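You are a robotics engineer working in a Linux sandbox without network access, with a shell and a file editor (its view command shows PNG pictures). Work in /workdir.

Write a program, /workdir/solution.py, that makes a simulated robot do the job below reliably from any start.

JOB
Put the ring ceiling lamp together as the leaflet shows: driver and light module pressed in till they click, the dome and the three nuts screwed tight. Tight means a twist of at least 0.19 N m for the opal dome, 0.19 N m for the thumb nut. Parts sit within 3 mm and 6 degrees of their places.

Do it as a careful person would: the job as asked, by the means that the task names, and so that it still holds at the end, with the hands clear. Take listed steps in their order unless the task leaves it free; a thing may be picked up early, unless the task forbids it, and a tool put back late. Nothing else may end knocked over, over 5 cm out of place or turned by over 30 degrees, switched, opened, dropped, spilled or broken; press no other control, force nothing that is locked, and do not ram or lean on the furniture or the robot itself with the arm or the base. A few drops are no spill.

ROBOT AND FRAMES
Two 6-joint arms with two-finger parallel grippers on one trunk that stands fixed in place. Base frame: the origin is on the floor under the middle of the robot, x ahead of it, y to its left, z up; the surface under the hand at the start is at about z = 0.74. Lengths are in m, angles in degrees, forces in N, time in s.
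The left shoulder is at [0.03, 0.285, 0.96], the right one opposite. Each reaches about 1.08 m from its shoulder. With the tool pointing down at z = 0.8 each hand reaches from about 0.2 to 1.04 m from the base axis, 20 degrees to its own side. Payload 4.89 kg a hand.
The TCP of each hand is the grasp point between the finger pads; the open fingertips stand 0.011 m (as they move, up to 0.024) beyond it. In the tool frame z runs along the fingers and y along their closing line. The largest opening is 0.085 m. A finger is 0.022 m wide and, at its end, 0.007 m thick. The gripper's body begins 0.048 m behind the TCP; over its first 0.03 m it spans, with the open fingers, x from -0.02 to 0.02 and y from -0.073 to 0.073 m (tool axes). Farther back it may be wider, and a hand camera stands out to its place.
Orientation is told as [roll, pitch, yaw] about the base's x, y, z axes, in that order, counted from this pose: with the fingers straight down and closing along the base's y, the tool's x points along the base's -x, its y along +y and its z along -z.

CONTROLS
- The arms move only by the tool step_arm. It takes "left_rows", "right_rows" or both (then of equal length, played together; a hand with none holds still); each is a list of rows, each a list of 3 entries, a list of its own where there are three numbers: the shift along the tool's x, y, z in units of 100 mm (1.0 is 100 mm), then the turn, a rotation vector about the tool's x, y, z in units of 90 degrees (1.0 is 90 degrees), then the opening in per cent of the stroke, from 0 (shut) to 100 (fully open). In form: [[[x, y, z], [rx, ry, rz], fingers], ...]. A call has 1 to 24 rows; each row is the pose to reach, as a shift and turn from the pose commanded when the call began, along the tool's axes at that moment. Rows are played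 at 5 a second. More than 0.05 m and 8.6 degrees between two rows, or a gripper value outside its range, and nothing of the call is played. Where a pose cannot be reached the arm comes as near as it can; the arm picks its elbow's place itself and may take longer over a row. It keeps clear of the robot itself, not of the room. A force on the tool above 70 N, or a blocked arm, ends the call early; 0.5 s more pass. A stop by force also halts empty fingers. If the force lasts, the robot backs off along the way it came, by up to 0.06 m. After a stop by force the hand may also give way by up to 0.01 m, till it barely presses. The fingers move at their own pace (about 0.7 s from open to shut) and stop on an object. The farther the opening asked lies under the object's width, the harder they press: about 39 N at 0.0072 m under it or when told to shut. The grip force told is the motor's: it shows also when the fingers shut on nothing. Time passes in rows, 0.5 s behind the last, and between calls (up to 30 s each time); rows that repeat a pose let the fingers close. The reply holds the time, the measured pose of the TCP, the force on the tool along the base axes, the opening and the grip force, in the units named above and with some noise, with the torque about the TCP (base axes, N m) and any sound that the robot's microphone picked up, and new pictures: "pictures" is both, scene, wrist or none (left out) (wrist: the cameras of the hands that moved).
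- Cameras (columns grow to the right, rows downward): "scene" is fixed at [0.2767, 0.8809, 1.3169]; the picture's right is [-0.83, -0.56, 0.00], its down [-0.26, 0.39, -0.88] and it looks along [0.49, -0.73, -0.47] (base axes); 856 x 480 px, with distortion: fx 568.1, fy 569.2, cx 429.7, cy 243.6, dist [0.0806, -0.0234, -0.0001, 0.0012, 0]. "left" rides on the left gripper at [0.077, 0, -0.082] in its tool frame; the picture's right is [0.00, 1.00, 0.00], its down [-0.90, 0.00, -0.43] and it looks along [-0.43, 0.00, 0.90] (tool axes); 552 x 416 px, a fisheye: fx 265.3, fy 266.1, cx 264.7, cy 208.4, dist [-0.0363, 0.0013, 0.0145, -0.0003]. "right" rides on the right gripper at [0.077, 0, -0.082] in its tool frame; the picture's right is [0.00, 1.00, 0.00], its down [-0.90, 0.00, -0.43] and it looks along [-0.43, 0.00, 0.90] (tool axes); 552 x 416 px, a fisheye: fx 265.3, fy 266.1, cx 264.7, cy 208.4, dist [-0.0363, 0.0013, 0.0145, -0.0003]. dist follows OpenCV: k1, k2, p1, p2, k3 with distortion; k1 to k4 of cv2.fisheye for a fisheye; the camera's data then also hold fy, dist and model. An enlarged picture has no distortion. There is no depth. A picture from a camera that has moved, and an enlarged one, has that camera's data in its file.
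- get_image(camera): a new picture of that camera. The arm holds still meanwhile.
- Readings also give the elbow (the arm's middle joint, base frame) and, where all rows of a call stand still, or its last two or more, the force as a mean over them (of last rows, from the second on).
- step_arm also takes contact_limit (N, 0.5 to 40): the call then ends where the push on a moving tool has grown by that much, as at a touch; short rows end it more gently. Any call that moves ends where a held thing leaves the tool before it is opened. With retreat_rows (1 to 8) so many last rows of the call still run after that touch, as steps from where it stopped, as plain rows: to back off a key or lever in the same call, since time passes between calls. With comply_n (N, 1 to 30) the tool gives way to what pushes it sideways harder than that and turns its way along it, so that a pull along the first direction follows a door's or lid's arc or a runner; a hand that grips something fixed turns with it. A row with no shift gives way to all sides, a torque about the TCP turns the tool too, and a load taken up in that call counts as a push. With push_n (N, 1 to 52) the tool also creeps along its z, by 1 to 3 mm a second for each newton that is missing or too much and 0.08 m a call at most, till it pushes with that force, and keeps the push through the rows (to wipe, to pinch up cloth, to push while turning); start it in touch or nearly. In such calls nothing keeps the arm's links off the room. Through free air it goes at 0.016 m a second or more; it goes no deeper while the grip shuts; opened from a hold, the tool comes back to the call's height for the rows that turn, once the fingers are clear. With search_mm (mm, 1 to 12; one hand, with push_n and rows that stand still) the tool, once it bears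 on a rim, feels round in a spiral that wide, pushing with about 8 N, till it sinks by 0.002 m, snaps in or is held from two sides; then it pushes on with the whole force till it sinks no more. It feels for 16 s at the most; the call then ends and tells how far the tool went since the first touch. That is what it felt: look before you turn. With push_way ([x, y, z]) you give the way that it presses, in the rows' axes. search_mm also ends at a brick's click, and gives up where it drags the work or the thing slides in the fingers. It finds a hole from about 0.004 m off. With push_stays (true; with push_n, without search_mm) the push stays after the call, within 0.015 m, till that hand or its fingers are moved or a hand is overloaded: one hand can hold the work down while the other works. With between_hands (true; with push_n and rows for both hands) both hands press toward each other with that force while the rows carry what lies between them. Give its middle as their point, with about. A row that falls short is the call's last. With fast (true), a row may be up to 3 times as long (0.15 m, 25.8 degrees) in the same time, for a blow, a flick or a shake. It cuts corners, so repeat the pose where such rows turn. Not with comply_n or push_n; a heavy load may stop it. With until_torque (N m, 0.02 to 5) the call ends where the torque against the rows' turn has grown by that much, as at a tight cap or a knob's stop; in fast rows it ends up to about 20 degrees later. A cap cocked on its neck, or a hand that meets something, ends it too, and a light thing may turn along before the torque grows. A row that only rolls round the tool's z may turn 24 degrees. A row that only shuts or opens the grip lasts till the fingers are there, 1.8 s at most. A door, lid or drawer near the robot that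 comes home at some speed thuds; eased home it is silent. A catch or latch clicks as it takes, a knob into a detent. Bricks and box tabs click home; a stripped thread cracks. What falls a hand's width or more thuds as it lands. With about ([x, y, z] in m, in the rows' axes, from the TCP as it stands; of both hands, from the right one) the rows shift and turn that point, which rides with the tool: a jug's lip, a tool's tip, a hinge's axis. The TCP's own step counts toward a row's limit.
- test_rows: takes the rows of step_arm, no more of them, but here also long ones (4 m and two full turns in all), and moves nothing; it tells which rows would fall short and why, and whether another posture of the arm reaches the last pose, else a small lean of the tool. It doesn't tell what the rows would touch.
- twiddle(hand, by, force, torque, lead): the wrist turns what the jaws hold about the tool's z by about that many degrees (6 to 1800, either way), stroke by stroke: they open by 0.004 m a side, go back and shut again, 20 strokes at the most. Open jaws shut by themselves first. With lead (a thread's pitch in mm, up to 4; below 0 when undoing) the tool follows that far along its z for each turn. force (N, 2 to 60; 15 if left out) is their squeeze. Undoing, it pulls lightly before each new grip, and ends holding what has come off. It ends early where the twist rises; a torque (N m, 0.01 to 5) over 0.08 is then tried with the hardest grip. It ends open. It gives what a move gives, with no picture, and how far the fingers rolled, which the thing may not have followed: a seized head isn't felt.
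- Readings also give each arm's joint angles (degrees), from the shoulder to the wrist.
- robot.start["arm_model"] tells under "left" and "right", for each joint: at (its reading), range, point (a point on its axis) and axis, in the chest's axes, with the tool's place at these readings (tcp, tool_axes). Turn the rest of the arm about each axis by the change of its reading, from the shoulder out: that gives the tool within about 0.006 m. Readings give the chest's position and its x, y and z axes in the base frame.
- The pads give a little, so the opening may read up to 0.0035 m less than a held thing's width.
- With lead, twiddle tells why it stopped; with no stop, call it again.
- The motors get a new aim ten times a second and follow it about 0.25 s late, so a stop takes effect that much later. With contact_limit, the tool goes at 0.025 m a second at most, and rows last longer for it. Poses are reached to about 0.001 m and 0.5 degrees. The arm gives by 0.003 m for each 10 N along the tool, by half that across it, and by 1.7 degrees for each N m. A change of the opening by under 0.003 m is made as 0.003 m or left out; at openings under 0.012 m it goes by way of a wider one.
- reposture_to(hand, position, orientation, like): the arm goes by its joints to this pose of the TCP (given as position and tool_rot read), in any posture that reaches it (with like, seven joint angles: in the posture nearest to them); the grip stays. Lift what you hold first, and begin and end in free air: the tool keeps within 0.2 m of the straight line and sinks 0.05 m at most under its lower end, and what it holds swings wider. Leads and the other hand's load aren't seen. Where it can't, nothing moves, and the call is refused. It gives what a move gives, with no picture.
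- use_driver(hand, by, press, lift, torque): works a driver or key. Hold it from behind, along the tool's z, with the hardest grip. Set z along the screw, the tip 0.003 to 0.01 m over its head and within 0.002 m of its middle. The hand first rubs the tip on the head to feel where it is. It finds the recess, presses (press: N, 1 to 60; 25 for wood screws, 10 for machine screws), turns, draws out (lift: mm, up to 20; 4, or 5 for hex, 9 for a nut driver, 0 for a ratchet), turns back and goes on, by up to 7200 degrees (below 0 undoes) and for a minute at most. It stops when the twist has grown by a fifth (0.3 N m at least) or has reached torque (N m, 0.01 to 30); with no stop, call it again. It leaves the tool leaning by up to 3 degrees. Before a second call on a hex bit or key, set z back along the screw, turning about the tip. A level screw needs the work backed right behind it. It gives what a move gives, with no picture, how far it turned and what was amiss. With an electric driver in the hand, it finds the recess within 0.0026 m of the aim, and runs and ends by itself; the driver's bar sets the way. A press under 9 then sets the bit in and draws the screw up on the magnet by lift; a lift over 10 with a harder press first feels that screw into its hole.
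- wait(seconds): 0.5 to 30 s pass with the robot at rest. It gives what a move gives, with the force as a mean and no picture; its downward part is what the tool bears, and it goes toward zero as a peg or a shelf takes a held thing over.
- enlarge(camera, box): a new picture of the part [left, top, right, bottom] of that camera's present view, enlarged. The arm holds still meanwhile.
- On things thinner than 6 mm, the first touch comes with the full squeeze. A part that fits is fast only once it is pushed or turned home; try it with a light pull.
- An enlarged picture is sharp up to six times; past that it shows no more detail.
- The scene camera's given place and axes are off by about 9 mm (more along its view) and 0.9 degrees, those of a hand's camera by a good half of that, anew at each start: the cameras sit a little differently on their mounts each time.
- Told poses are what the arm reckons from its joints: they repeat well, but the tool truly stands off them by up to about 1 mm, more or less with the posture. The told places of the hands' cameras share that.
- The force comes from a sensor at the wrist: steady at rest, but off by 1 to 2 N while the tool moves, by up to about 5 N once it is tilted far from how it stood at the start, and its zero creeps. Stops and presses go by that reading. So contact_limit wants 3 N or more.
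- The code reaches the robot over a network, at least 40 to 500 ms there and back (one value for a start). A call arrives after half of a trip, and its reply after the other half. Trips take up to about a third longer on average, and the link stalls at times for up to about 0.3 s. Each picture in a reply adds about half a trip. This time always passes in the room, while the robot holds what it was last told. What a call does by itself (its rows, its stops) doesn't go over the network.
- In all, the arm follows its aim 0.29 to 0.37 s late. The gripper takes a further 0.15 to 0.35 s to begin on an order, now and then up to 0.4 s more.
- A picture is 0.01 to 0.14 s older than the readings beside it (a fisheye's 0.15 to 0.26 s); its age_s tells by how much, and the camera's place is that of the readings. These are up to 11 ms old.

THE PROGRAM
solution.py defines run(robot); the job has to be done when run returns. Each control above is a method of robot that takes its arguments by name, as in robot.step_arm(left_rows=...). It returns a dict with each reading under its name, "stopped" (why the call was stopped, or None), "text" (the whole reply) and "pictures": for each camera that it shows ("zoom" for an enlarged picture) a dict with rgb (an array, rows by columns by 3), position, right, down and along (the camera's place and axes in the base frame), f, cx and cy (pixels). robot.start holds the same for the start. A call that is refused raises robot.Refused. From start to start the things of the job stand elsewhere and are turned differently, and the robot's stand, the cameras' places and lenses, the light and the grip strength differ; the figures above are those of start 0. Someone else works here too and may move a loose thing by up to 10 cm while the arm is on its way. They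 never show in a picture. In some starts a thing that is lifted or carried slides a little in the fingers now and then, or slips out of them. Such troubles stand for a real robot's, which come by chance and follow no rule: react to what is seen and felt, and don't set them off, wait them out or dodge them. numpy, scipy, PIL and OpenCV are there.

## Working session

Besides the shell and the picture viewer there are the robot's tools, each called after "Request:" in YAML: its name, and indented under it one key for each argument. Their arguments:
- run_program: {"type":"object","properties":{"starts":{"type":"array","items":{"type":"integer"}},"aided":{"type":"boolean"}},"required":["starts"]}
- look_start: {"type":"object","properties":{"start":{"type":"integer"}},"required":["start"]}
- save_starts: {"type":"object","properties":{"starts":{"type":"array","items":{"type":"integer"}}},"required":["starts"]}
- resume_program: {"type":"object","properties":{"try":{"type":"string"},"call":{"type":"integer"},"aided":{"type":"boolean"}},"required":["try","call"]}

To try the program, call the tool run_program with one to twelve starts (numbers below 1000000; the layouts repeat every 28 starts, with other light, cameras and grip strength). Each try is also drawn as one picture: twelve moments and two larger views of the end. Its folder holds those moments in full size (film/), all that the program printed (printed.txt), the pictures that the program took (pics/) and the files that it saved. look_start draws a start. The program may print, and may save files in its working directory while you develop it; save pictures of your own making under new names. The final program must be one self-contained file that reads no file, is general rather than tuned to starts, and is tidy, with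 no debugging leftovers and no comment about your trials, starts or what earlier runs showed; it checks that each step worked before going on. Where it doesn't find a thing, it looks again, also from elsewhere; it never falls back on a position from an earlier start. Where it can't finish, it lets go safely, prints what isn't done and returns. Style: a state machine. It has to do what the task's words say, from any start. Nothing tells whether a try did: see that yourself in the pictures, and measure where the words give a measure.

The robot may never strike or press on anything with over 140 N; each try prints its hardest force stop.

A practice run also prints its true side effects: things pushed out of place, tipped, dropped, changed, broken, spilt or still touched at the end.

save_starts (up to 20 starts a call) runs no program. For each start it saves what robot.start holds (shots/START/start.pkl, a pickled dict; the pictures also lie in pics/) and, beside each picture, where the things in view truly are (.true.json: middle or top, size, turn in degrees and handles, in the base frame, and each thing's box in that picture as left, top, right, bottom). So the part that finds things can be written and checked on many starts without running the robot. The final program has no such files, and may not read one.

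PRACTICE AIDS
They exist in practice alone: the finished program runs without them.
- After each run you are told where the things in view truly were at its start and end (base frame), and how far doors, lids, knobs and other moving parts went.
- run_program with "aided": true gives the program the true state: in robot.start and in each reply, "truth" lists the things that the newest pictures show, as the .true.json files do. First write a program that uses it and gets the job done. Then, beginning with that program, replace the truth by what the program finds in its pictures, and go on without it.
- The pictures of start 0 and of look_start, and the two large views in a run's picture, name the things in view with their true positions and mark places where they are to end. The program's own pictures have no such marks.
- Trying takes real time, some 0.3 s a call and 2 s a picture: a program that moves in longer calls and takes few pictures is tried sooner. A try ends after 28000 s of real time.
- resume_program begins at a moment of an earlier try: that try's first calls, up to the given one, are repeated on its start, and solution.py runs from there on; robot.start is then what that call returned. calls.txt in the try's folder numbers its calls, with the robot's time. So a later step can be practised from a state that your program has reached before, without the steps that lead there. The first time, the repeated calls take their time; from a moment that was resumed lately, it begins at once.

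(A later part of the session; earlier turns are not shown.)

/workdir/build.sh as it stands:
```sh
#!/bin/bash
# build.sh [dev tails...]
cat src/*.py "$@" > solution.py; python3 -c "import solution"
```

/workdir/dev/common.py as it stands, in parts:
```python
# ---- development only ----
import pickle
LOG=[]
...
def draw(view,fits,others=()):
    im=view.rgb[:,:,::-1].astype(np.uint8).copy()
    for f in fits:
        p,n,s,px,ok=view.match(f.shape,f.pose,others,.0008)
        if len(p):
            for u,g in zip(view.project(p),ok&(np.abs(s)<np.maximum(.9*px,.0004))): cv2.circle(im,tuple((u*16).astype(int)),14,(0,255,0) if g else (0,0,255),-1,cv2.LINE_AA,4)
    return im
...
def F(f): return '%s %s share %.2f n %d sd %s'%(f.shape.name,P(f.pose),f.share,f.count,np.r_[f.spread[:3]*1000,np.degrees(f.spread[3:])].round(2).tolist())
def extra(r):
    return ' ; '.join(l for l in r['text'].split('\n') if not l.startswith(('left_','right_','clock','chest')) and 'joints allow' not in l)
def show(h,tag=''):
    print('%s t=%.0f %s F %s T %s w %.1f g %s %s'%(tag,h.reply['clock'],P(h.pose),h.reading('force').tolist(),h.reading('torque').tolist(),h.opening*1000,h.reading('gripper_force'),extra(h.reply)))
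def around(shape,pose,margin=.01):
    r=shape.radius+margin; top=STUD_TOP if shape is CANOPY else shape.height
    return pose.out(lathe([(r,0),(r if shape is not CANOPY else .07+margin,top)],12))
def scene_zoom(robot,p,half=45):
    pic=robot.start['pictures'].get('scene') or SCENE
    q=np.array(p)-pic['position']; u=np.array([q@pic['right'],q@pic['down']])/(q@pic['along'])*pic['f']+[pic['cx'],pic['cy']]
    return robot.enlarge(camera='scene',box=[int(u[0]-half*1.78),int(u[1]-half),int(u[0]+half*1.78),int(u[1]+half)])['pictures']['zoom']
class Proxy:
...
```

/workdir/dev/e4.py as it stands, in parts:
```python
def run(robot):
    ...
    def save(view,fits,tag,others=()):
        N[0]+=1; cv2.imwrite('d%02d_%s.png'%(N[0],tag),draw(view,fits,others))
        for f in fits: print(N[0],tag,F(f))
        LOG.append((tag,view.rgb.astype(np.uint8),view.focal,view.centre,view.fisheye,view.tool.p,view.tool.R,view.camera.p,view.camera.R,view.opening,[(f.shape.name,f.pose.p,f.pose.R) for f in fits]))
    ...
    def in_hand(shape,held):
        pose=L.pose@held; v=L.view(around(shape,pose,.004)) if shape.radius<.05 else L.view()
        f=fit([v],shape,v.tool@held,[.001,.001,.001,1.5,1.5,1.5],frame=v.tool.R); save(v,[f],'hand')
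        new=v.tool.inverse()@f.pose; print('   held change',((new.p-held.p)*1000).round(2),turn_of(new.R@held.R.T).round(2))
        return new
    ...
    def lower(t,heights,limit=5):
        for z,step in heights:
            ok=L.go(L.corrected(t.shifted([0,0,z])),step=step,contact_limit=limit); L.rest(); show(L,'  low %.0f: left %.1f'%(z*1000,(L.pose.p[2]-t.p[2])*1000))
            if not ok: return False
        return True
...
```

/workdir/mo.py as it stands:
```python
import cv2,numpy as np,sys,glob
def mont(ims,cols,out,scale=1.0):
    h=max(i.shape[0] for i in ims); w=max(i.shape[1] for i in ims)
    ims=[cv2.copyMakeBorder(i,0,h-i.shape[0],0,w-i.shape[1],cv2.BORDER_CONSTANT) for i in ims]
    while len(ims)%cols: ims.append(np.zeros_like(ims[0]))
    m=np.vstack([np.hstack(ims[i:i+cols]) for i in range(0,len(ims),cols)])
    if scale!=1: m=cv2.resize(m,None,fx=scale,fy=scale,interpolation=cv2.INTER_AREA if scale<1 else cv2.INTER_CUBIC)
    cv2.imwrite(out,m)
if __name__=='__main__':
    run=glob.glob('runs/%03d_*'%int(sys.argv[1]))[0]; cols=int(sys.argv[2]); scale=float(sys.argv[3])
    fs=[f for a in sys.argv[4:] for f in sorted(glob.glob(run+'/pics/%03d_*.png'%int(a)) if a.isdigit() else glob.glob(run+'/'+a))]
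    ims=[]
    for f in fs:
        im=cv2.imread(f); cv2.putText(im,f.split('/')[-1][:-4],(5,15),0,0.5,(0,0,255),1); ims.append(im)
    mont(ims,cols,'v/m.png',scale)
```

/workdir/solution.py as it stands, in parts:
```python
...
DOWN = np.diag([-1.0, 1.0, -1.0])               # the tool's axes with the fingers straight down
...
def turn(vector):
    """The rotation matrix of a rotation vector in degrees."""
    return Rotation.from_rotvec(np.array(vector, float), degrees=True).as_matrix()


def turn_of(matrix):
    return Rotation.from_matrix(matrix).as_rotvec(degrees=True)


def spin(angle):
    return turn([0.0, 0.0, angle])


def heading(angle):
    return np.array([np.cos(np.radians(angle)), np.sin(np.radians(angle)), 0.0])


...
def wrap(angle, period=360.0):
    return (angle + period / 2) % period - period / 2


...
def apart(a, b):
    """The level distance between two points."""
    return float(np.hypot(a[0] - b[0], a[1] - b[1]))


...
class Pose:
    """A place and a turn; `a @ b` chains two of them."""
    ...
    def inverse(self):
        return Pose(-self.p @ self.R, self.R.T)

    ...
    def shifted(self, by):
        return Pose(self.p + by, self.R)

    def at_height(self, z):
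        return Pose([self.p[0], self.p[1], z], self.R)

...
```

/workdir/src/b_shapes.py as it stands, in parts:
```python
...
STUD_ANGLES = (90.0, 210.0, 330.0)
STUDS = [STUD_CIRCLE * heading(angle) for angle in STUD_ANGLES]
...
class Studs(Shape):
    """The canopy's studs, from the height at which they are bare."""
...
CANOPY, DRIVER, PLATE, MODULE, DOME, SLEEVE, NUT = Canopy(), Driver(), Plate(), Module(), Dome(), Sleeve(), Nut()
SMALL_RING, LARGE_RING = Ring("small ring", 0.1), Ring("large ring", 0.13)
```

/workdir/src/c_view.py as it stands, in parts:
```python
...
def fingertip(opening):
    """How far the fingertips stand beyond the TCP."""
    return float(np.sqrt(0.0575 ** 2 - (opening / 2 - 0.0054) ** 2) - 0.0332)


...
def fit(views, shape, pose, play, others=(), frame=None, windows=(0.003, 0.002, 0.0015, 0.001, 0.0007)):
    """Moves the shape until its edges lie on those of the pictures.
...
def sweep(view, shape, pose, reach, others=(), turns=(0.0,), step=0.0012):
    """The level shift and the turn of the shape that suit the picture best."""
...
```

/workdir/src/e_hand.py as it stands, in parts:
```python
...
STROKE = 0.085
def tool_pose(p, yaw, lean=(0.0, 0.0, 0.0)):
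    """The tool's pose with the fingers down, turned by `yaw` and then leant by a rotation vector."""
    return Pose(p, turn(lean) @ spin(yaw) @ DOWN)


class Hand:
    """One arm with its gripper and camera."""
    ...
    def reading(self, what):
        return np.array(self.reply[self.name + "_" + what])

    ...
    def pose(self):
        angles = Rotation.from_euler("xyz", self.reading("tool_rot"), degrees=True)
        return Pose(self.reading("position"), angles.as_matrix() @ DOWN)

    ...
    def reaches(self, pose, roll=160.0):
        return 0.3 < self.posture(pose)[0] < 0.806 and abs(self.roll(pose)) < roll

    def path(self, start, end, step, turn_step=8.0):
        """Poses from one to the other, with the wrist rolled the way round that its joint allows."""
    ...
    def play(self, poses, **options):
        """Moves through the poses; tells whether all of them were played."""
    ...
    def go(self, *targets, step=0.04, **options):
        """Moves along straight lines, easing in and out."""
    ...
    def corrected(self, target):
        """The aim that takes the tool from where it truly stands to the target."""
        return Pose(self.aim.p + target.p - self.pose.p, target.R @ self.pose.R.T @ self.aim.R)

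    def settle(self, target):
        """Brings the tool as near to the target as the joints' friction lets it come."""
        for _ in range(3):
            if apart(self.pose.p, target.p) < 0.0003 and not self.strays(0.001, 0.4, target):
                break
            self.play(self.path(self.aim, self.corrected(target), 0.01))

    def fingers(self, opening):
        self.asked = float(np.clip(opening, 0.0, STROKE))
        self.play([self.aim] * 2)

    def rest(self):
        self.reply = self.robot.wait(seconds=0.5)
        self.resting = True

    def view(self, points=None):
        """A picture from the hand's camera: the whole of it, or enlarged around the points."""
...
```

View /workdir/v/m.png

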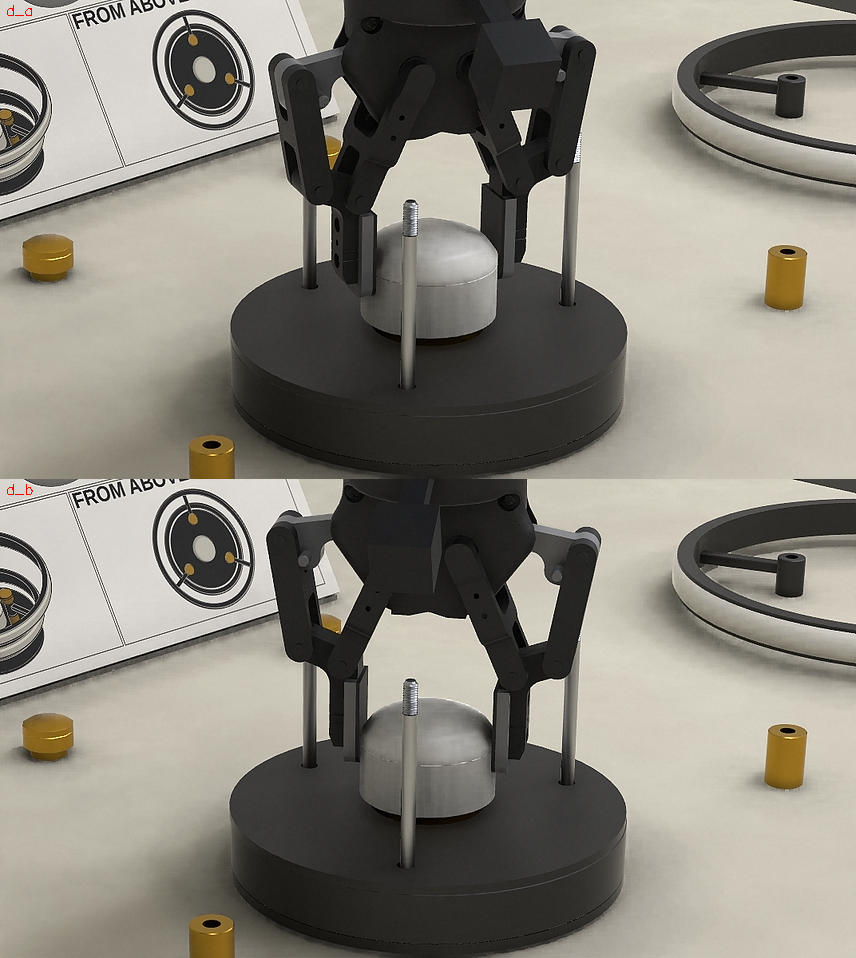

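```bash
cd /workdir && cat > dev/e5.py <<'EOF'
def run(robot):
    robot=Proxy(robot,3)
    L=Hand(robot,'left'); L.rest(); L.aim=L.pose; L.asked=0
    lamp=Pose([0.67663,0.14168,0.74067],spin(-86.3))
    def side(tag,p): cv2.imwrite('d_%s.png'%tag,scene_zoom(robot,p,60)['rgb'][:,:,::-1])
    def sh(tag): print(tag,'z %.1f yaw %.1f'%(L.pose.p[2]*1000,Pose(R=L.pose.R@DOWN).yaw),L.reading('force').tolist(),L.reading('torque').tolist(),L.opening,extra(L.reply)[-90:] if L.reply['stopped'] or 'heard' in L.reply['text'] else '',L.reply['stopped'] or '')
    xy=[0.6770,0.1415]; z=L.pose.p[2]+.006
    L.go(tool_pose([*xy,L.pose.p[2]],3.7))
    total=13.6
    for stroke in range(4):
        L.fingers(.066); L.go(L.aim.shifted([0,0,.03])); L.go(tool_pose([*xy,z+.03],123.7)); L.go(tool_pose([*xy,z],123.7),contact_limit=5); L.settle(tool_pose([*xy,z],123.7)); L.fingers(0); sh('grip')
        done=False
        for yaw in np.arange(123.7-30,-117,-30):
            L.play(L.path(L.aim,tool_pose([*xy,L.aim.p[2]],yaw),.01),push_n=4,until_torque=.15); L.aim=L.aim.at_height(L.pose.p[2]); total+=30; sh('%.0f'%total)
            if L.reply['stopped']: done=True; break
        z=L.pose.p[2]
        if done: break
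    side('a',lamp.p+[0,0,.08])
    print(L.reply['text'])
    for k in range(10):
        L.play([L.aim@Pose(R=spin(2))]*4,push_n=10); L.aim=L.aim.at_height(L.pose.p[2]); sh('more')
    side('b',lamp.p+[0,0,.08])
EOF
./build.sh dev/common.py dev/e5.py
```

```text
(no output)
```

Request:
resume_program:
  try: "006_start3"
  call: 138
  aided: true

```text
start 3: the program ran to its end; ended at 287 s after 56 calls; force stops 0; side effects: ringlamp dome is still touched; picture: runs/008_start3/film.png
truly, at the start (base frame, m): lamp canopy middle [0.677, 0.142, 0.796], turned -86.0 degrees; cover plate middle [0.847, 0.341, 0.748], turned -93.0 degrees; small light ring middle [0.595, 0.546, 0.754], turned -67.0 degrees; large light ring middle [0.717, -0.311, 0.754], turned 168.0 degrees; spacer sleeve middle [0.509, 0.385, 0.753], turned 99.0 degrees; spacer sleeve middle [0.622, -0.05, 0.753], turned -118.0 degrees; spacer sleeve middle [0.667, 0.281, 0.753], turned 61.0 degrees; lamp driver middle [0.498, 0.289, 0.75], turned 139.0 degrees; light module middle [0.843, 0.183, 0.752], turned -4.0 degrees; opal dome middle [0.833, -0.022, 0.76], turned -125.0 degrees; thumb nut middle [0.606, 0.341, 0.749], turned 164.0 degrees; thumb nut middle [0.899, 0.167, 0.749], turned -149.0 degrees; thumb nut middle [0.908, -0.033, 0.749], turned 117.0 degrees
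truly, at the end (base frame, m): lamp canopy middle [0.677, 0.142, 0.796], turned -86.0 degrees; cover plate middle [0.677, 0.141, 0.776], turned -87.0 degrees; small light ring middle [0.595, 0.546, 0.754], turned -67.0 degrees; large light ring middle [0.717, -0.311, 0.754], turned 168.0 degrees; spacer sleeve middle [0.509, 0.385, 0.753], turned 99.0 degrees; spacer sleeve middle [0.622, -0.05, 0.753], turned -118.0 degrees; spacer sleeve middle [0.667, 0.281, 0.753], turned 61.0 degrees; opal dome middle [0.677, 0.142, 0.793], turned 74.0 degrees; thumb nut middle [0.606, 0.341, 0.749], turned 164.0 degrees; thumb nut middle [0.899, 0.167, 0.749], turned -149.0 degrees; thumb nut middle [0.908, -0.033, 0.749], turned 117.0 degrees; leaflet middle [1.059, 0.104, 0.873], turned -92.0 degrees
-0.1, 0.4, 2.7] [0.0, 0.04, 0.04] 0.058  
grip z 815.5 yaw 123.6 [0.0, -0.1, 0.4] [0.05, 0.03, 0.0] 0.058  
284 z 815.3 yaw 93.9 [-0.3, 0.9, 4.4] [-0.07, 0.14, 0.05] 0.058  
314 z 815.0 yaw 64.0 [0.1, 0.4, 4.4] [-0.03, 0.17, 0.06] 0.058  
344 z 814.8 yaw 33.8 [-0.2, 0.9, 4.3] [-0.07, 0.12, 0.06] 0.058  
374 z 814.8 yaw 3.6 [-0.3, 0.3, 4.2] [0.0, 0.12, 0.05] 0.058  
404 z 814.6 yaw -26.2 [1.7, -0.8, 1.9] [-0.04, 0.08, 0.04] 0.058  
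434 z 814.3 yaw -56.1 [-0.4, 0.1, 4.9] [0.02, 0.08, 0.06] 0.058  
464 z 813.8 yaw -86.2 [-0.2, 0.3, 5.0] [-0.04, 0.12, 0.06] 0.058  
494 z 813.6 yaw -116.3 [-0.4, 0.6, 4.9] [-0.09, 0.08, 0.05] 0.058  
grip z 813.6 yaw 123.3 [0.0, 0.7, -0.3] [-0.1, 0.02, 0.01] 0.0572  
524 z 813.3 yaw 94.7 [0.2, 1.3, 0.9] [-0.03, 0.0, -0.08] 0.0572 eft hand): the torque grew by the amount asked; the commanded pose is now the measured one stopped in row 4 (left hand): the torque grew by the amount asked; the commanded pose is now the measured one
clock: 271.2
left_position: [0.677, 0.1411, 0.8133]
left_tool_rot: [0.1, -0.2, 94.7]
left_force: [0.2, 1.3, 0.9]
left_torque: [-0.03, 0.0, -0.08]
left_opening: 0.0572
left_gripper_force: 42.6
left_joint angles: [13.0, 37.2, 0.0, 91.2, 128.2, 90.2, 107.7]
left_elbow: [0.3089, 0.3561, 1.2991]
right_position: [0.4497, -0.5003, 1.0798]
right_tool_rot: [0.0, -0.1, 0.0]
right_force: [-0.5, 0.4, -0.7]
right_torque: [-0.06, -0.05, -0.01]
right_opening: 0.0851
right_gripper_force: 0.0
right_joint angles: [-31.3, -15.7, 0.0, 112.6, 97.0, 90.0, -31.3]
right_elbow: [-0.0341, -0.354, 1.3692]
left joints allow a turn about the tool's z of: [280.0, -60.0]
chest position: [-0.0, -0.0, 0.96]
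chest axes: [[1.0, 0.0, 0.0], [0.0, 1.0, 0.0], [0.0, 0.0, 1.0]]
stopped in row 4 (left hand): the torque grew by the amount asked; the commanded pose is now the measured one
more z 813.1 yaw 93.6 [-3.0, 0.9, 10.6] [0.04, 0.1, 0.2] 0.0572  
more z 813.1 yaw 91.7 [-2.3, 1.4, 10.8] [-0.03, 0.2, 0.24] 0.0572  
more z 813.1 yaw 89.5 [-1.8, 0.6, 8.4] [0.04, 0.17, 0.25] 0.0572  
more z 813.1 yaw 87.6 [-2.6, 1.6, 10.8] [-0.05, 0.15, 0.22] 0.0572  
more z 813.0 yaw 85.9 [-2.3, 0.7, 8.7] [0.0, 0.12, 0.29] 0.0572  
more z 812.9 yaw 83.7 [-2.8, 1.2, 10.5] [-0.02, 0.14, 0.3] 0.0572  
more z 812.8 yaw 81.6 [-2.1, 0.9, 8.6] [0.0, 0.12, 0.35] 0.0572  
more z 812.6 yaw 79.7 [-3.3, 1.1, 10.6] [0.01, 0.1, 0.32] 0.0572  
more z 812.4 yaw 77.8 [-2.3, 1.1, 11.0] [0.03, 0.22, 0.34] 0.0572  
more z 812.4 yaw 76.0 [-2.8, 0.7, 10.8] [0.07, 0.14, 0.36] 0.0572
```

```bash
cd /workdir && cat runs/008*/printed.txt | grep -v '^right_\|^chest' | cut -c1-220
```

```text
grip z 816.9 yaw 123.9 [0.4, 0.3, 0.2] [-0.04, 0.06, -0.01] 0.058  
44 z 816.7 yaw 93.8 [-0.8, 0.6, 3.8] [-0.03, 0.09, 0.03] 0.058  
74 z 816.6 yaw 63.6 [-1.1, 0.0, 4.1] [0.07, 0.04, 0.05] 0.058  
104 z 816.4 yaw 33.6 [-1.0, 0.9, 4.2] [-0.07, 0.05, 0.05] 0.058  
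134 z 816.1 yaw 3.8 [-0.4, 0.3, 1.9] [-0.03, 0.01, 0.05] 0.058  
164 z 815.7 yaw -26.2 [-0.3, 0.4, 4.5] [0.01, 0.1, 0.05] 0.058  
194 z 815.5 yaw -56.4 [-0.4, 0.5, 3.2] [-0.08, -0.03, 0.05] 0.058  
224 z 815.3 yaw -86.2 [-0.4, 0.4, 2.8] [-0.02, 0.0, 0.05] 0.058  
254 z 815.2 yaw -116.2 [-0.1, 0.4, 2.7] [0.0, 0.04, 0.04] 0.058  
grip z 815.5 yaw 123.6 [0.0, -0.1, 0.4] [0.05, 0.03, 0.0] 0.058  
284 z 815.3 yaw 93.9 [-0.3, 0.9, 4.4] [-0.07, 0.14, 0.05] 0.058  
314 z 815.0 yaw 64.0 [0.1, 0.4, 4.4] [-0.03, 0.17, 0.06] 0.058  
344 z 814.8 yaw 33.8 [-0.2, 0.9, 4.3] [-0.07, 0.12, 0.06] 0.058  
374 z 814.8 yaw 3.6 [-0.3, 0.3, 4.2] [0.0, 0.12, 0.05] 0.058  
404 z 814.6 yaw -26.2 [1.7, -0.8, 1.9] [-0.04, 0.08, 0.04] 0.058  
434 z 814.3 yaw -56.1 [-0.4, 0.1, 4.9] [0.02, 0.08, 0.06] 0.058  
464 z 813.8 yaw -86.2 [-0.2, 0.3, 5.0] [-0.04, 0.12, 0.06] 0.058  
494 z 813.6 yaw -116.3 [-0.4, 0.6, 4.9] [-0.09, 0.08, 0.05] 0.058  
grip z 813.6 yaw 123.3 [0.0, 0.7, -0.3] [-0.1, 0.02, 0.01] 0.0572  
524 z 813.3 yaw 94.7 [0.2, 1.3, 0.9] [-0.03, 0.0, -0.08] 0.0572 eft hand): the torque grew by the amount asked; the commanded pose is now the measured one stopped in row 4 (left hand): the torque grew by the amount asked
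clock: 271.2
left_position: [0.677, 0.1411, 0.8133]
left_tool_rot: [0.1, -0.2, 94.7]
left_force: [0.2, 1.3, 0.9]
left_torque: [-0.03, 0.0, -0.08]
left_opening: 0.0572
left_gripper_force: 42.6
left_joint angles: [13.0, 37.2, 0.0, 91.2, 128.2, 90.2, 107.7]
left_elbow: [0.3089, 0.3561, 1.2991]
left joints allow a turn about the tool's z of: [280.0, -60.0]
stopped in row 4 (left hand): the torque grew by the amount asked; the commanded pose is now the measured one
more z 813.1 yaw 93.6 [-3.0, 0.9, 10.6] [0.04, 0.1, 0.2] 0.0572  
more z 813.1 yaw 91.7 [-2.3, 1.4, 10.8] [-0.03, 0.2, 0.24] 0.0572  
more z 813.1 yaw 89.5 [-1.8, 0.6, 8.4] [0.04, 0.17, 0.25] 0.0572  
more z 813.1 yaw 87.6 [-2.6, 1.6, 10.8] [-0.05, 0.15, 0.22] 0.0572  
more z 813.0 yaw 85.9 [-2.3, 0.7, 8.7] [0.0, 0.12, 0.29] 0.0572  
more z 812.9 yaw 83.7 [-2.8, 1.2, 10.5] [-0.02, 0.14, 0.3] 0.0572  
more z 812.8 yaw 81.6 [-2.1, 0.9, 8.6] [0.0, 0.12, 0.35] 0.0572  
more z 812.6 yaw 79.7 [-3.3, 1.1, 10.6] [0.01, 0.1, 0.32] 0.0572  
more z 812.4 yaw 77.8 [-2.3, 1.1, 11.0] [0.03, 0.22, 0.34] 0.0572  
more z 812.4 yaw 76.0 [-2.8, 0.7, 10.8] [0.07, 0.14, 0.36] 0.0572  
```

```bash
cd /workdir && tail -3 runs/008*/calls.txt | cut -c1-200; cat > dev/e5.py <<'EOF'
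def run(robot):
    robot=Proxy(robot,3)
    L=Hand(robot,'left'); L.rest(); L.aim=L.pose; L.asked=0
    lamp=Pose([0.67663,0.14168,0.74067],spin(-86.3))
    def side(tag,p): cv2.imwrite('d_%s.png'%tag,scene_zoom(robot,p,60)['rgb'][:,:,::-1])
    def sh(tag): print(tag,'z %.1f yaw %.1f'%(L.pose.p[2]*1000,Pose(R=L.pose.R@DOWN).yaw),L.reading('force').tolist(),L.reading('torque').tolist(),L.opening,extra(L.reply)[-90:] if L.reply['stopped'] or 'heard' in L.reply['text'] else '',L.reply['stopped'] or '')
    sh('start')
    for k in range(22):
        L.play([L.aim@Pose(R=spin(5))]*3,push_n=20); L.aim=L.aim.at_height(L.pose.p[2]); sh('more')
    side('b',lamp.p+[0,0,.08])
EOF
./build.sh dev/common.py dev/e5.py
```

```text
192 285.1 s step_arm
193 286.6 s step_arm
194 286.7 s enlarge
```

Request:
resume_program:
  try: "008_start3"
  call: 194
  aided: true

```text
start 3: the program ran to its end; ended at 318 s after 24 calls; force stops 0; side effects: ringlamp cover is still touched; ringlamp dome is still touched; picture: runs/009_start3/film.png
truly, at the start (base frame, m): lamp canopy middle [0.677, 0.142, 0.796], turned -86.0 degrees; cover plate middle [0.847, 0.341, 0.748], turned -93.0 degrees; small light ring middle [0.595, 0.546, 0.754], turned -67.0 degrees; large light ring middle [0.717, -0.311, 0.754], turned 168.0 degrees; spacer sleeve middle [0.509, 0.385, 0.753], turned 99.0 degrees; spacer sleeve middle [0.622, -0.05, 0.753], turned -118.0 degrees; spacer sleeve middle [0.667, 0.281, 0.753], turned 61.0 degrees; lamp driver middle [0.498, 0.289, 0.75], turned 139.0 degrees; light module middle [0.843, 0.183, 0.752], turned -4.0 degrees; opal dome middle [0.833, -0.022, 0.76], turned -125.0 degrees; thumb nut middle [0.606, 0.341, 0.749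], turned 164.0 degrees; thumb nut middle [0.899, 0.167, 0.749], turned -149.0 degrees; thumb nut middle [0.908, -0.033, 0.749], turned 117.0 degrees
truly, at the end (base frame, m): lamp canopy middle [0.68, 0.141, 0.796], turned -112.0 degrees; cover plate middle [0.68, 0.14, 0.776], turned -113.0 degrees; small light ring middle [0.595, 0.546, 0.754], turned -67.0 degrees; large light ring middle [0.717, -0.311, 0.754], turned 168.0 degrees; spacer sleeve middle [0.509, 0.385, 0.753], turned 99.0 degrees; spacer sleeve middle [0.622, -0.05, 0.753], turned -118.0 degrees; spacer sleeve middle [0.667, 0.281, 0.753], turned 61.0 degrees; opal dome middle [0.68, 0.141, 0.793], turned 45.0 degrees; thumb nut middle [0.606, 0.341, 0.749], turned 164.0 degrees; thumb nut middle [0.899, 0.167, 0.749], turned -149.0 degrees; thumb nut middle [0.908, -0.033, 0.749], turned 117.0 degrees; leaflet middle [1.059, 0.104, 0.873], turned -92.0 degrees
start z 812.6 yaw 75.9 [-2.7, 0.6, 10.5] [0.07, 0.17, 0.33] 0.0572  
more z 811.4 yaw 71.2 [-5.0, 1.3, 17.0] [0.05, 0.2, 0.55] 0.0572  
more z 809.5 yaw 66.7 [-6.0, 1.9, 19.8] [0.02, 0.16, 0.81] 0.0572  
more z 807.4 yaw 61.5 [-4.8, 1.9, 17.7] [0.02, 0.22, 0.66] 0.058  
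more z 805.2 yaw 56.0 [-4.6, 1.7, 17.8] [0.06, 0.17, 0.44] 0.058  
more z 802.7 yaw 50.6 [-5.1, 2.3, 19.1] [0.0, 0.1, 0.16] 0.0576  
more z 801.5 yaw 46.7 [-5.0, 1.9, 18.0] [0.05, 0.08, 0.71] 0.0572  
more z 800.1 yaw 42.0 [-5.3, 1.2, 17.7] [0.2, 0.08, 1.12] 0.0572  
more z 798.2 yaw 36.2 [-4.8, 0.6, 15.4] [-0.18, -0.08, 0.52] 0.0576  
more z 795.9 yaw 30.9 [-1.7, -0.9, 11.9] [1.26, 0.85, 0.49] 0.058  
more z 794.1 yaw 25.6 [-2.4, -2.7, 12.2] [0.5, 0.01, 0.14] 0.0576  
more z 793.4 yaw 22.0 [-11.7, 0.8, 20.0] [0.66, -0.05, 1.07] 0.0576  
more z 792.7 yaw 16.2 [-12.2, 3.1, 23.3] [0.53, 0.08, 0.81] 0.0572  
more z 792.1 yaw 11.1 [-12.9, -0.3, 24.5] [0.2, 0.0, 0.52] 0.0572  
more z 792.2 yaw 5.9 [-8.6, 3.3, 22.7] [1.03, 0.71, 0.26] 0.0572  
more z 792.0 yaw 0.6 [-10.7, 8.8, 25.1] [0.98, 0.68, 0.27] 0.0572  
more z 791.5 yaw -3.8 [-5.8, 4.5, 21.9] [0.12, 0.05, 0.48] 0.0572  
more z 791.1 yaw -7.7 [0.3, 2.7, 18.4] [-0.2, 0.16, 1.27] 0.0572  
more z 791.0 yaw -12.6 [-2.0, 2.1, 19.2] [-0.19, 0.16, 1.2] 0.0576  
more z 791.0 yaw -18.0 [1.4, 1.5, 20.4] [-0.18, 0.1, 0.93] 0.058  
more z 791.0 yaw -23.2 [1.6, 1.7, 21.0] [-0.18, 0.11, 0.95] 0.0576  
more z 791.1 yaw -28.6 [1.9, 1.8, 18.3] [-0.17, 0.11, 0.6] 0.0572  
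more z 791.2 yaw -32.7 [0.0, -0.5, 18.9] [-0.15, 0.07, 1.2] 0.0572
```

```bash
cd /workdir
cat > dev/e6.py <<'EOF'
def run(robot):
    robot=Proxy(robot,3)
    L=Hand(robot,'left'); L.rest(); L.aim=L.pose; L.asked=0
    L.mount=Pose([0.07324,-0.00169,-0.08469],turn([-19.807,-20.144,88.528]))
    lamp=Pose([0.67663,0.14168,0.74067],spin(-86.3)); table=lamp.p[2]
    T={}
    for t in json.load(open('/workdir/shots/3/pics/000_scene.true.json'))['things']: T.setdefault(t['name'],[]).append(Pose([*t['centre'][:2],.74],spin(t['yaw'])))
    N=[0]
    def save(view,fits,tag,others=()):
        N[0]+=1; cv2.imwrite('d%02d_%s.png'%(N[0],tag),draw(view,fits,others))
        for f in fits: print(N[0],tag,F(f))
        LOG.append((tag,view.rgb.astype(np.uint8),view.focal,view.centre,view.fisheye,view.tool.p,view.tool.R,view.camera.p,view.camera.R,view.opening,[(f.shape.name,f.pose.p,f.pose.R) for f in fits]))
    def side(tag,p,half=60):
        N[0]+=1; cv2.imwrite('d%02d_%s.png'%(N[0],tag),scene_zoom(robot,p,half)['rgb'][:,:,::-1])
    TRAVEL=table+.17
    def up(): return L.aim.at_height(max(TRAVEL,L.aim.p[2]))
    def pick(shape,pose,grasp_of):
        g=grasp_of(pose); L.asked=STROKE
        if shape.radius<.05: L.go(up(),g.at_height(TRAVEL),g.at_height(table+.11))
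        else: L.go(up(),g.at_height(TRAVEL+.06))
        pose=pose.at_height(table)
        v=L.view(around(shape,pose)) if shape.radius<.05 else L.view()
        f=fit([v],shape,sweep(v,shape,pose,.006),[.003,.003,.0002,.05,.05,3]); save(v,[f],'table')
        g=grasp_of(f.pose); L.asked=min(STROKE,shape.width+.018)
        L.go(g.shifted([0,0,.03])); L.go(g,step=.005,contact_limit=6); L.settle(g); show(L,'at')
        L.fingers(0); show(L,'shut'); held=L.pose.inverse()@f.pose
        L.go(L.aim.shifted([0,0,.04]),step=.015); L.rest(); show(L,'lifted')
        return in_hand(shape,held)
    def in_hand(shape,held):
        pose=L.pose@held; v=L.view(around(shape,pose,.004)) if shape.radius<.05 else L.view()
        f=fit([v],shape,v.tool@held,[.001,.001,.001,1.5,1.5,1.5] if shape.radius<.05 else [.002,.002,.006,3,3,1.5],frame=v.tool.R,windows=(.005,.004,.003,.002,.0015,.001,.0007) if shape.radius>.05 else (.003,.002,.0015,.001,.0007)); save(v,[f],'hand')
        new=v.tool.inverse()@f.pose; print('   held change',((new.p-held.p)*1000).round(2),turn_of(new.R@held.R.T).round(2))
        return new
    def top_grasp(shape,yaw_of):
        return lambda pose: tool_pose(pose.p+[0,0,shape.tips+fingertip(shape.width)],yaw_of(pose))
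    def rim_grasp(shape):
        def g(pose):
            a=min((pose.yaw+30+120*k for k in range(3)),key=lambda a:apart(pose.p+shape.radius*heading(a),L.shoulder))
            return tool_pose(pose.p+(shape.radius-.0054)*heading(a)+[0,0,shape.tips+fingertip(shape.width)],wrap(a+90,180))
        return g
    def target(seat,held,period,yaw=None,near=False):
        best=None
        for k in np.arange(0,360,period or 5):
            t=seat@Pose(R=spin(k))@held.inverse()
            c=abs(wrap(Pose(R=t.R@DOWN).yaw-(yaw or 0)))+1000*(not L.reaches(t.at_height(TRAVEL)))
            if best is None or c<best[0]: best=(c,t)
        return best[1]
    def lower(t,heights,limit=5):
        for z,step in heights:
            ok=L.go(L.corrected(t.shifted([0,0,z])),step=step,contact_limit=limit); print('   ',L.reply['stopped']); L.rest(); show(L,'  low %.0f: left %.1f'%(z*1000,(L.pose.p[2]-t.p[2])*1000))
            if not ok: return False
        return True
    def release(w):
        L.fingers(w); L.go(L.aim.shifted([0,0,.02]),step=.01); L.go(up())
    def studs(bare,lamp):
        L.asked=STROKE; L.go(tool_pose(lamp.p+[.02,0,.21],0)); v=L.view(around(CANOPY,lamp)); f=fit([v],Studs(bare),lamp,[.001,.001,.0001,.02,.02,1]); save(v,[f],'studs'); return f.pose,v
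    def ring(shape,name,z0,lamp):
        held=pick(shape,T[name][0],rim_grasp(shape))
        seat=lamp@Pose([0,0,z0]); t=target(seat,held,120); top=.112-z0
        L.go(up(),t.at_height(TRAVEL),t.shifted([0,0,top+.012])); held=in_hand(shape,held); t=target(seat,held,120)
        L.go(t.shifted([0,0,top+.004])); L.settle(t.shifted([0,0,top+.004])); held=in_hand(shape,held); side('ring',lamp.p+[0,0,.08])
        ok=lower(t,[(top-.006,.001)]+[(z,.004) for z in np.arange(top-.025,.004,-.025)]+[(.004,.004),(-.004,.001)]); side('ring',lamp.p+[0,0,.08])
        in_hand(shape,held)
        if ok or L.pose.p[2]-t.p[2]<.004: release(.025); return True
    try:
        L.fingers(.066); L.go(L.aim.shifted([0,0,.03]),step=.01); L.go(up())
        lamp,v=studs(.035,lamp)
        if not ring(SMALL_RING,'small light ring',.031,lamp): return
        lamp,v=studs(.055,lamp); save(v,[fit([v],SMALL_RING,lamp@Pose([0,0,.031]),[.001,.001,.003,1,1,1],[(DOME,lamp@Pose([0,0,.033]))])],'seated')
        for k in range(3):
            held=pick(SLEEVE,T['spacer sleeve'][k],top_grasp(SLEEVE,lambda p:0))
            seat=lamp@Pose(STUDS[k]+[0,0,.053]); t=target(seat,held,0,wrap(lamp.yaw+STUD_ANGLES[k],180))
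            L.go(up(),t.at_height(TRAVEL),t.shifted([0,0,.07])); held=in_hand(SLEEVE,held); t=target(seat,held,0,wrap(lamp.yaw+STUD_ANGLES[k],180))
            L.go(t.shifted([0,0,.063])); L.settle(t.shifted([0,0,.063])); in_hand(SLEEVE,held)
            ok=lower(t,[(.053,.001),(.03,.004),(.004,.004),(-.004,.001)]); side('sleeve',lamp.p+[0,0,.08])
            if ok or L.pose.p[2]-t.p[2]<.004: release(.03)
            else: return
        lamp,v=studs(.081,lamp)
        if not ring(LARGE_RING,'large light ring',.079,lamp): return
        lamp,v=studs(.102,lamp); save(v,[fit([v],LARGE_RING,lamp@Pose([0,0,.079]),[.001,.001,.003,1,1,1])],'seated')
        for k in range(1):
            held=pick(NUT,T['thumb nut'][k],top_grasp(NUT,lambda p:wrap(p.yaw+15,30)))
            seat=lamp@Pose(STUDS[k]+[0,0,.101]); t=target(seat,held,30,100)
            L.go(up(),t.at_height(TRAVEL),t.shifted([0,0,.022])); held=in_hand(NUT,held); t=target(seat,held,30,100)
            L.go(t.shifted([0,0,.015])); L.settle(t.shifted([0,0,.015])); in_hand(NUT,held)
            ok=lower(t,[(0,.001)],4); side('nut',lamp.p+[0,0,.08])
        print('STATE',repr((lamp.p.tolist(),lamp.yaw,t.p.tolist())))
    finally:
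        pickle.dump(LOG,open('log.pkl','wb'))
EOF
sed -i 's/^import pickle/import pickle,json/' dev/common.py; ./build.sh dev/common.py dev/e6.py
```

```text
(no output)
```

Request:
resume_program:
  try: "008_start3"
  call: 194
  aided: true

```text
start 3: the program ran to its end; ended at 524 s after 181 calls; force stops 0; side effects: ringlamp large is still touched; picture: runs/010_start3/film.png
truly, at the start (base frame, m): lamp canopy middle [0.677, 0.142, 0.796], turned -86.0 degrees; cover plate middle [0.847, 0.341, 0.748], turned -93.0 degrees; small light ring middle [0.595, 0.546, 0.754], turned -67.0 degrees; large light ring middle [0.717, -0.311, 0.754], turned 168.0 degrees; spacer sleeve middle [0.509, 0.385, 0.753], turned 99.0 degrees; spacer sleeve middle [0.622, -0.05, 0.753], turned -118.0 degrees; spacer sleeve middle [0.667, 0.281, 0.753], turned 61.0 degrees; lamp driver middle [0.498, 0.289, 0.75], turned 139.0 degrees; light module middle [0.843, 0.183, 0.752], turned -4.0 degrees; opal dome middle [0.833, -0.022, 0.76], turned -125.0 degrees; thumb nut middle [0.606, 0.341, 0.749], turned 164.0 degrees; thumb nut middle [0.899, 0.167, 0.749], turned -149.0 degrees; thumb nut middle [0.908, -0.033, 0.749], turned 117.0 degrees
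truly, at the end (base frame, m): lamp canopy middle [0.675, 0.144, 0.796], turned -88.0 degrees; cover plate middle [0.675, 0.143, 0.776], turned -88.0 degrees; small light ring middle [0.675, 0.143, 0.786], turned 32.0 degrees; large light ring middle [0.676, 0.142, 0.865], turned 154.0 degrees; spacer sleeve middle [0.74, 0.147, 0.807], turned 103.0 degrees; spacer sleeve middle [0.64, 0.199, 0.807], turned -170.0 degrees; spacer sleeve middle [0.644, 0.085, 0.807], turned 127.0 degrees; opal dome middle [0.675, 0.144, 0.793], turned 72.0 degrees; thumb nut middle [0.606, 0.341, 0.749], turned 164.0 degrees; thumb nut middle [0.899, 0.167, 0.749], turned -149.0 degrees; thumb nut middle [0.908, -0.033, 0.749], turned 117.0 degrees; leaflet middle [1.059, 0.104, 0.873], turned -92.0 degrees
, 0.46, 0.36, 0.46, 1.47]
   held change [ 0.02  0.01 -0.04] [0.02 0.02 0.03]
    None
  low 53: left 53.5 t=475 ([647.3, 82.8, 881.5] | lean [0.62, -0.54] yaw 63.00) F [0.0, 0.0, -0.9] T [0.01, 0.02, 0.01] w 16.7 g 43.4 
    None
  low 30: left 30.0 t=478 ([647.2, 82.9, 858.0] | lean [0.67, -0.45] yaw 63.50) F [-0.4, 0.0, -0.4] T [0.01, -0.03, 0.01] w 16.7 g 42.9 
    None
  low 4: left 4.2 t=482 ([647.9, 82.3, 832.2] | lean [0.67, -0.45] yaw 63.00) F [-0.2, 0.3, -0.6] T [-0.03, -0.01, 0.02] w 16.7 g 42.8 
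    stopped in row 7 (left hand): the force on the tool changed by as much as was asked; the commanded pose now lies on the row's line, as far along as the tool got
  low -4: left 1.3 t=485 ([648.1, 82.2, 829.3] | lean [0.67, -0.45] yaw 63.00) F [0.1, 0.2, -0.3] T [-0.03, 0.03, 0.02] w 16.7 g 42.9 
26 studs studs ([676.7, 141.55, 740.61] | lean [-0.0, 0.0] yaw -86.45) share 0.91 n 82 sd [0.08, 0.12, 0.1, 0.02, 0.02, 0.08]
27 table large ring ([715.01, -312.83, 740.52] | lean [0.01, 0.0] yaw 167.71) share 0.90 n 240 sd [0.17, 0.18, 0.18, 0.05, 0.05, 0.22]
at t=504 ([741.8, -191.2, 772.7] | lean [0.0, -0.0] yaw -11.90) F [0.0, -0.1, -0.1] T [0.02, 0.02, 0.01] w 28.9 g 0.0 
shut t=506 ([741.6, -191.8, 773.2] | lean [0.15, -0.24] yaw -11.90) F [0.5, -0.1, -0.7] T [-0.18, -0.05, 0.07] w 11.2 g 42.1 
lifted t=509 ([741.2, -191.3, 813.4] | lean [0.27, -0.16] yaw -11.90) F [-0.1, 0.3, -3.1] T [0.28, -0.06, 0.01] w 11.2 g 43.2 
28 hand large ring ([714.46, -313.0, 779.19] | lean [0.56, -0.04] yaw 167.30) share 0.93 n 100 sd [0.15, 0.18, 0.3, 0.23, 0.33, 0.15]
   held change [ 0.05 -0.73  1.39] [-0.47  0.04  0.43]
29 hand large ring ([713.45, -312.21, 832.8] | lean [0.36, -0.3] yaw 167.28) share 0.93 n 100 sd [0.17, 0.19, 0.3, 0.24, 0.34, 0.19]
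   held change [0.03 0.04 0.19] [-0.1   0.03  0.  ]
30 hand large ring ([676.62, 141.96, 855.48] | lean [0.5, 0.78] yaw 154.12) share 0.83 n 106 sd [0.14, 0.18, 0.28, 0.25, 0.27, 0.17]
   held change [-0.12  0.09  1.08] [-0.43  0.95 -0.55]
    stopped in row 10 (left hand): the force on the tool changed by as much as was asked; the commanded pose now lies on the row's line, as far along as the tool got
  low 27: left 30.9 t=524 ([731.2, 253.7, 883.5] | lean [-0.63, 0.08] yaw -25.80) F [-0.5, 0.2, -1.6] T [0.02, 0.02, -0.09] w 11.2 g 43.2 
33 hand large ring ([675.54, 141.46, 852.4] | lean [-0.56, 0.82] yaw 153.73) share 0.80 n 99 sd [0.16, 0.18, 0.3, 0.24, 0.33, 0.17]
   held change [ 0.39 -0.31 -2.41] [ 1.02 -0.45  0.22]
```

```bash
cd /workdir && cat runs/010*/printed.txt | cut -c1-200 | head -60
```

```text
1 studs studs ([676.71, 141.64, 740.66] | lean [-0.0, 0.0] yaw -86.37) share 0.84 n 118 sd [0.07, 0.11, 0.1, 0.02, 0.02, 0.07]
2 table small ring ([595.84, 545.01, 740.48] | lean [0.0, 0.01] yaw -67.03) share 0.88 n 228 sd [0.17, 0.18, 0.19, 0.05, 0.05, 0.21]
at t=310 ([508.3, 508.3, 772.5] | lean [0.01, 0.22] yaw -67.20) F [0.1, 0.4, -0.5] T [-0.03, 0.03, 0.01] w 29.3 g 0.1 
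shut t=311 ([509.1, 509.0, 772.6] | lean [0.01, 0.22] yaw -67.20) F [-0.1, 0.5, -0.4] T [-0.02, 0.02, 0.07] w 11.6 g 42.9 
lifted t=314 ([508.5, 508.0, 812.4] | lean [0.2, 0.3] yaw -67.20) F [0.5, -0.2, -2.9] T [-0.06, 0.26, 0.01] w 11.6 g 42.6 
3 hand small ring ([595.86, 544.38, 779.98] | lean [-0.06, 0.2] yaw -67.09) share 0.87 n 134 sd [0.14, 0.18, 0.26, 0.21, 0.29, 0.12]
   held change [-0.03  0.71  0.29] [ 0.19 -0.15  0.09]
4 hand small ring ([676.72, 141.17, 863.53] | lean [-0.36, -0.33] yaw 33.21) share 0.75 n 136 sd [0.16, 0.18, 0.27, 0.21, 0.31, 0.14]
   held change [-0.25 -0.17  0.41] [ 0.49 -0.    0.11]
5 hand small ring ([676.71, 140.75, 856.67] | lean [-0.28, 0.1] yaw 33.81) share 0.73 n 136 sd [0.15, 0.18, 0.27, 0.21, 0.3, 0.14]
   held change [ 0.08 -0.02  0.02] [ 0.04  0.02 -0.02]
    None
  low 75: left 75.1 t=330 ([728.6, 62.8, 878.4] | lean [0.53, 0.47] yaw 33.80) F [0.1, -0.4, -2.2] T [-0.08, -0.06, 0.01] w 11.6 g 43.2 
    None
  low 56: left 56.1 t=332 ([728.8, 62.4, 859.4] | lean [0.03, 0.5] yaw 33.60) F [0.6, 1.2, -2.4] T [-0.17, -0.07, 0.0] w 11.6 g 42.6 
    None
  low 31: left 31.1 t=336 ([728.8, 62.5, 834.4] | lean [0.28, 0.67] yaw 33.60) F [-0.1, 1.0, -1.6] T [-0.21, -0.06, 0.03] w 11.6 g 42.9 
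    None
  low 6: left 6.0 t=339 ([728.6, 62.5, 809.3] | lean [0.42, 0.28] yaw 33.40) F [1.5, 2.8, -1.4] T [-0.06, -0.08, -0.05] w 11.6 g 42.8 
    None
  low 4: left 3.7 t=342 ([728.6, 62.3, 807.0] | lean [0.5, 0.33] yaw 33.40) F [2.1, 2.8, -1.1] T [-0.02, -0.06, -0.07] w 11.6 g 43.5 
    stopped in row 7 (left hand): the force on the tool changed by as much as was asked; the commanded pose now lies on the row's line, as far along as the tool got
  low -4: left 0.7 t=345 ([728.9, 62.5, 804.0] | lean [0.11, 0.55] yaw 33.80) F [1.6, 2.6, -1.8] T [-0.11, -0.11, -0.25] w 11.6 g 43.6 
8 hand small ring ([676.81, 141.67, 772.23] | lean [-0.12, -0.14] yaw 33.68) share 0.62 n 135 sd [0.17, 0.19, 0.3, 0.25, 0.34, 0.15]
   held change [-0.34 -0.   -0.1 ] [ 0.04 -0.21  0.13]
9 studs studs ([676.57, 141.74, 740.63] | lean [-0.0, 0.0] yaw -86.41) share 0.86 n 100 sd [0.07, 0.13, 0.1, 0.02, 0.02, 0.09]
10 seated small ring ([676.06, 140.71, 772.35] | lean [-0.21, -0.08] yaw -86.26) share 0.76 n 228 sd [0.05, 0.06, 0.14, 0.25, 0.22, 0.09]
11 table sleeve ([509.19, 385.11, 740.78] | lean [-0.01, 0.01] yaw 99.16) share 0.99 n 80 sd [0.1, 0.04, 0.19, 0.05, 0.05, 2.47]
at t=366 ([508.9, 385.2, 772.9] | lean [0.1, -0.0] yaw -0.20) F [0.6, 0.3, -0.1] T [-0.03, 0.1, 0.01] w 36.5 g 0.1 
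shut t=368 ([509.0, 385.2, 772.9] | lean [-0.2, 0.3] yaw 0.30) F [-0.2, -0.1, -0.5] T [0.04, 0.0, 0.0] w 17.7 g 43.3 
lifted t=371 ([509.3, 385.5, 813.5] | lean [-0.2, 0.3] yaw 0.30) F [0.1, -0.1, -1.0] T [0.03, 0.03, -0.01] w 17.7 g 43.0 
12 hand sleeve ([509.27, 385.56, 781.59] | lean [-0.22, 0.34] yaw 99.23) share 1.00 n 45 sd [0.25, 0.12, 0.45, 0.33, 0.46, 1.47]
   held change [ 0.21  0.19 -0.21] [ 0.13  0.32 -0.06]
13 hand sleeve ([743.8, 146.05, 862.21] | lean [-0.07, 0.06] yaw 103.59) share 0.98 n 45 sd [0.26, 0.14, 0.45, 0.36, 0.46, 1.47]
   held change [ 0.03 -0.03 -0.02] [ 0.05  0.02 -0.02]
14 hand sleeve ([742.5, 146.06, 856.91] | lean [-0.04, 0.06] yaw 103.64) share 1.00 n 45 sd [0.25, 0.12, 0.45, 0.33, 0.46, 1.47]
   held change [0.   0.02 0.  ] [-0.03  0.01 -0.04]
    None
  low 53: left 52.7 t=383 ([742.2, 145.9, 878.2] | lean [0.0, -0.0] yaw 5.10) F [0.2, 0.3, -0.3] T [-0.03, 0.03, 0.01] w 17.7 g 43.1 
    None
  low 30: left 30.1 t=386 ([742.8, 145.6, 855.6] | lean [-0.01, 0.1] yaw 4.60) F [-0.2, 0.2, -0.7] T [0.02, 0.02, 0.01] w 17.7 g 42.6 
    None
  low 4: left 4.1 t=389 ([742.6, 145.7, 829.6] | lean [-0.01, 0.1] yaw 4.60) F [0.1, 0.2, -0.6] T [0.0, 0.05, 0.02] w 17.7 g 43.4 
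    stopped in row 8 (left hand): the force on the tool changed by as much as was asked; the commanded pose now lies on the row's line, as far along as the tool got
  low -4: left 1.4 t=393 ([742.6, 145.8, 826.9] | lean [0.32, -0.27] yaw 4.60) F [0.1, -0.2, 0.2] T [0.07, 0.02, 0.0] w 17.7 g 43.2 
16 table sleeve ([621.47, -50.18, 740.71] | lean [-0.0, 0.01] yaw -118.30) share 0.99 n 80 sd [0.09, 0.04, 0.19, 0.05, 0.05, 2.5]
at t=409 ([621.3, -50.9, 772.4] | lean [-0.2, -0.0] yaw 0.00) F [0.2, -0.1, -0.3] T [0.01, 0.04, 0.03] w 36.5 g 0.0 
shut t=411 ([621.3, -50.9, 772.4] | lean [0.2, 0.4] yaw -0.10) F [0.2, 0.4, -0.1] T [-0.04, 0.08, 0.03] w 16.7 g 42.6 
lifted t=414 ([621.4, -50.0, 812.8] | lean [0.2, 0.4] yaw -0.00) F [-0.3, -0.1, -1.5] T [0.02, -0.01, -0.01] w 16.7 g 42.7 
17 hand sleeve ([621.5, -49.72, 781.17] | lean [0.17, 0.49] yaw -118.18) share 1.00 n 42 sd [0.26, 0.14, 0.45, 0.37, 0.47, 1.46]
   held change [ 0.08 -0.41 -0.06] [-0.23  0.5  -0.01]
18 hand sleeve ([639.24, 196.91, 863.32] | lean [0.04, 0.12] yaw -176.39) share 1.00 n 42 sd [0.26, 0.14, 0.45, 0.37, 0.47, 1.47]
   held change [ 0.03  0.03 -0.05] [ 0.03  0.09 -0.02]
19 hand sleeve ([639.94, 197.19, 856.05] | lean [0.04, 0.11] yaw -176.36) share 1.00 n 42 sd [0.26, 0.14, 0.45, 0.37, 0.47, 1.47]
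   held change [-0.01 -0.01  0.07] [-0.01  0.01 -0.03]
    None
  low 53: left 53.7 t=429 ([639.6, 196.7, 878.9] | lean [0.01, -0.58] yaw -57.90) F [0.0, 0.3, -0.5] T [-0.04, 0.0, 0.0] w 16.7 g 42.9 
    None
  low 30: left 29.7 t=432 ([639.7, 196.8, 854.9] | lean [-0.39, -0.12] yaw -58.40) F [-0.1, -0.3, -0.4] T [0.06, 0.01, 0.0] w 16.7 g 42.6 
    None
```

```bash
cd /workdir && python3 mo.py 10 2 1.3 'd27*' 'd28*' 'd30*' 'd33*' && cp v/m.png v/m1.png && python3 mo.py 10 1 1.0 'd31*' 'd32*'
```

```text
(no output)
```

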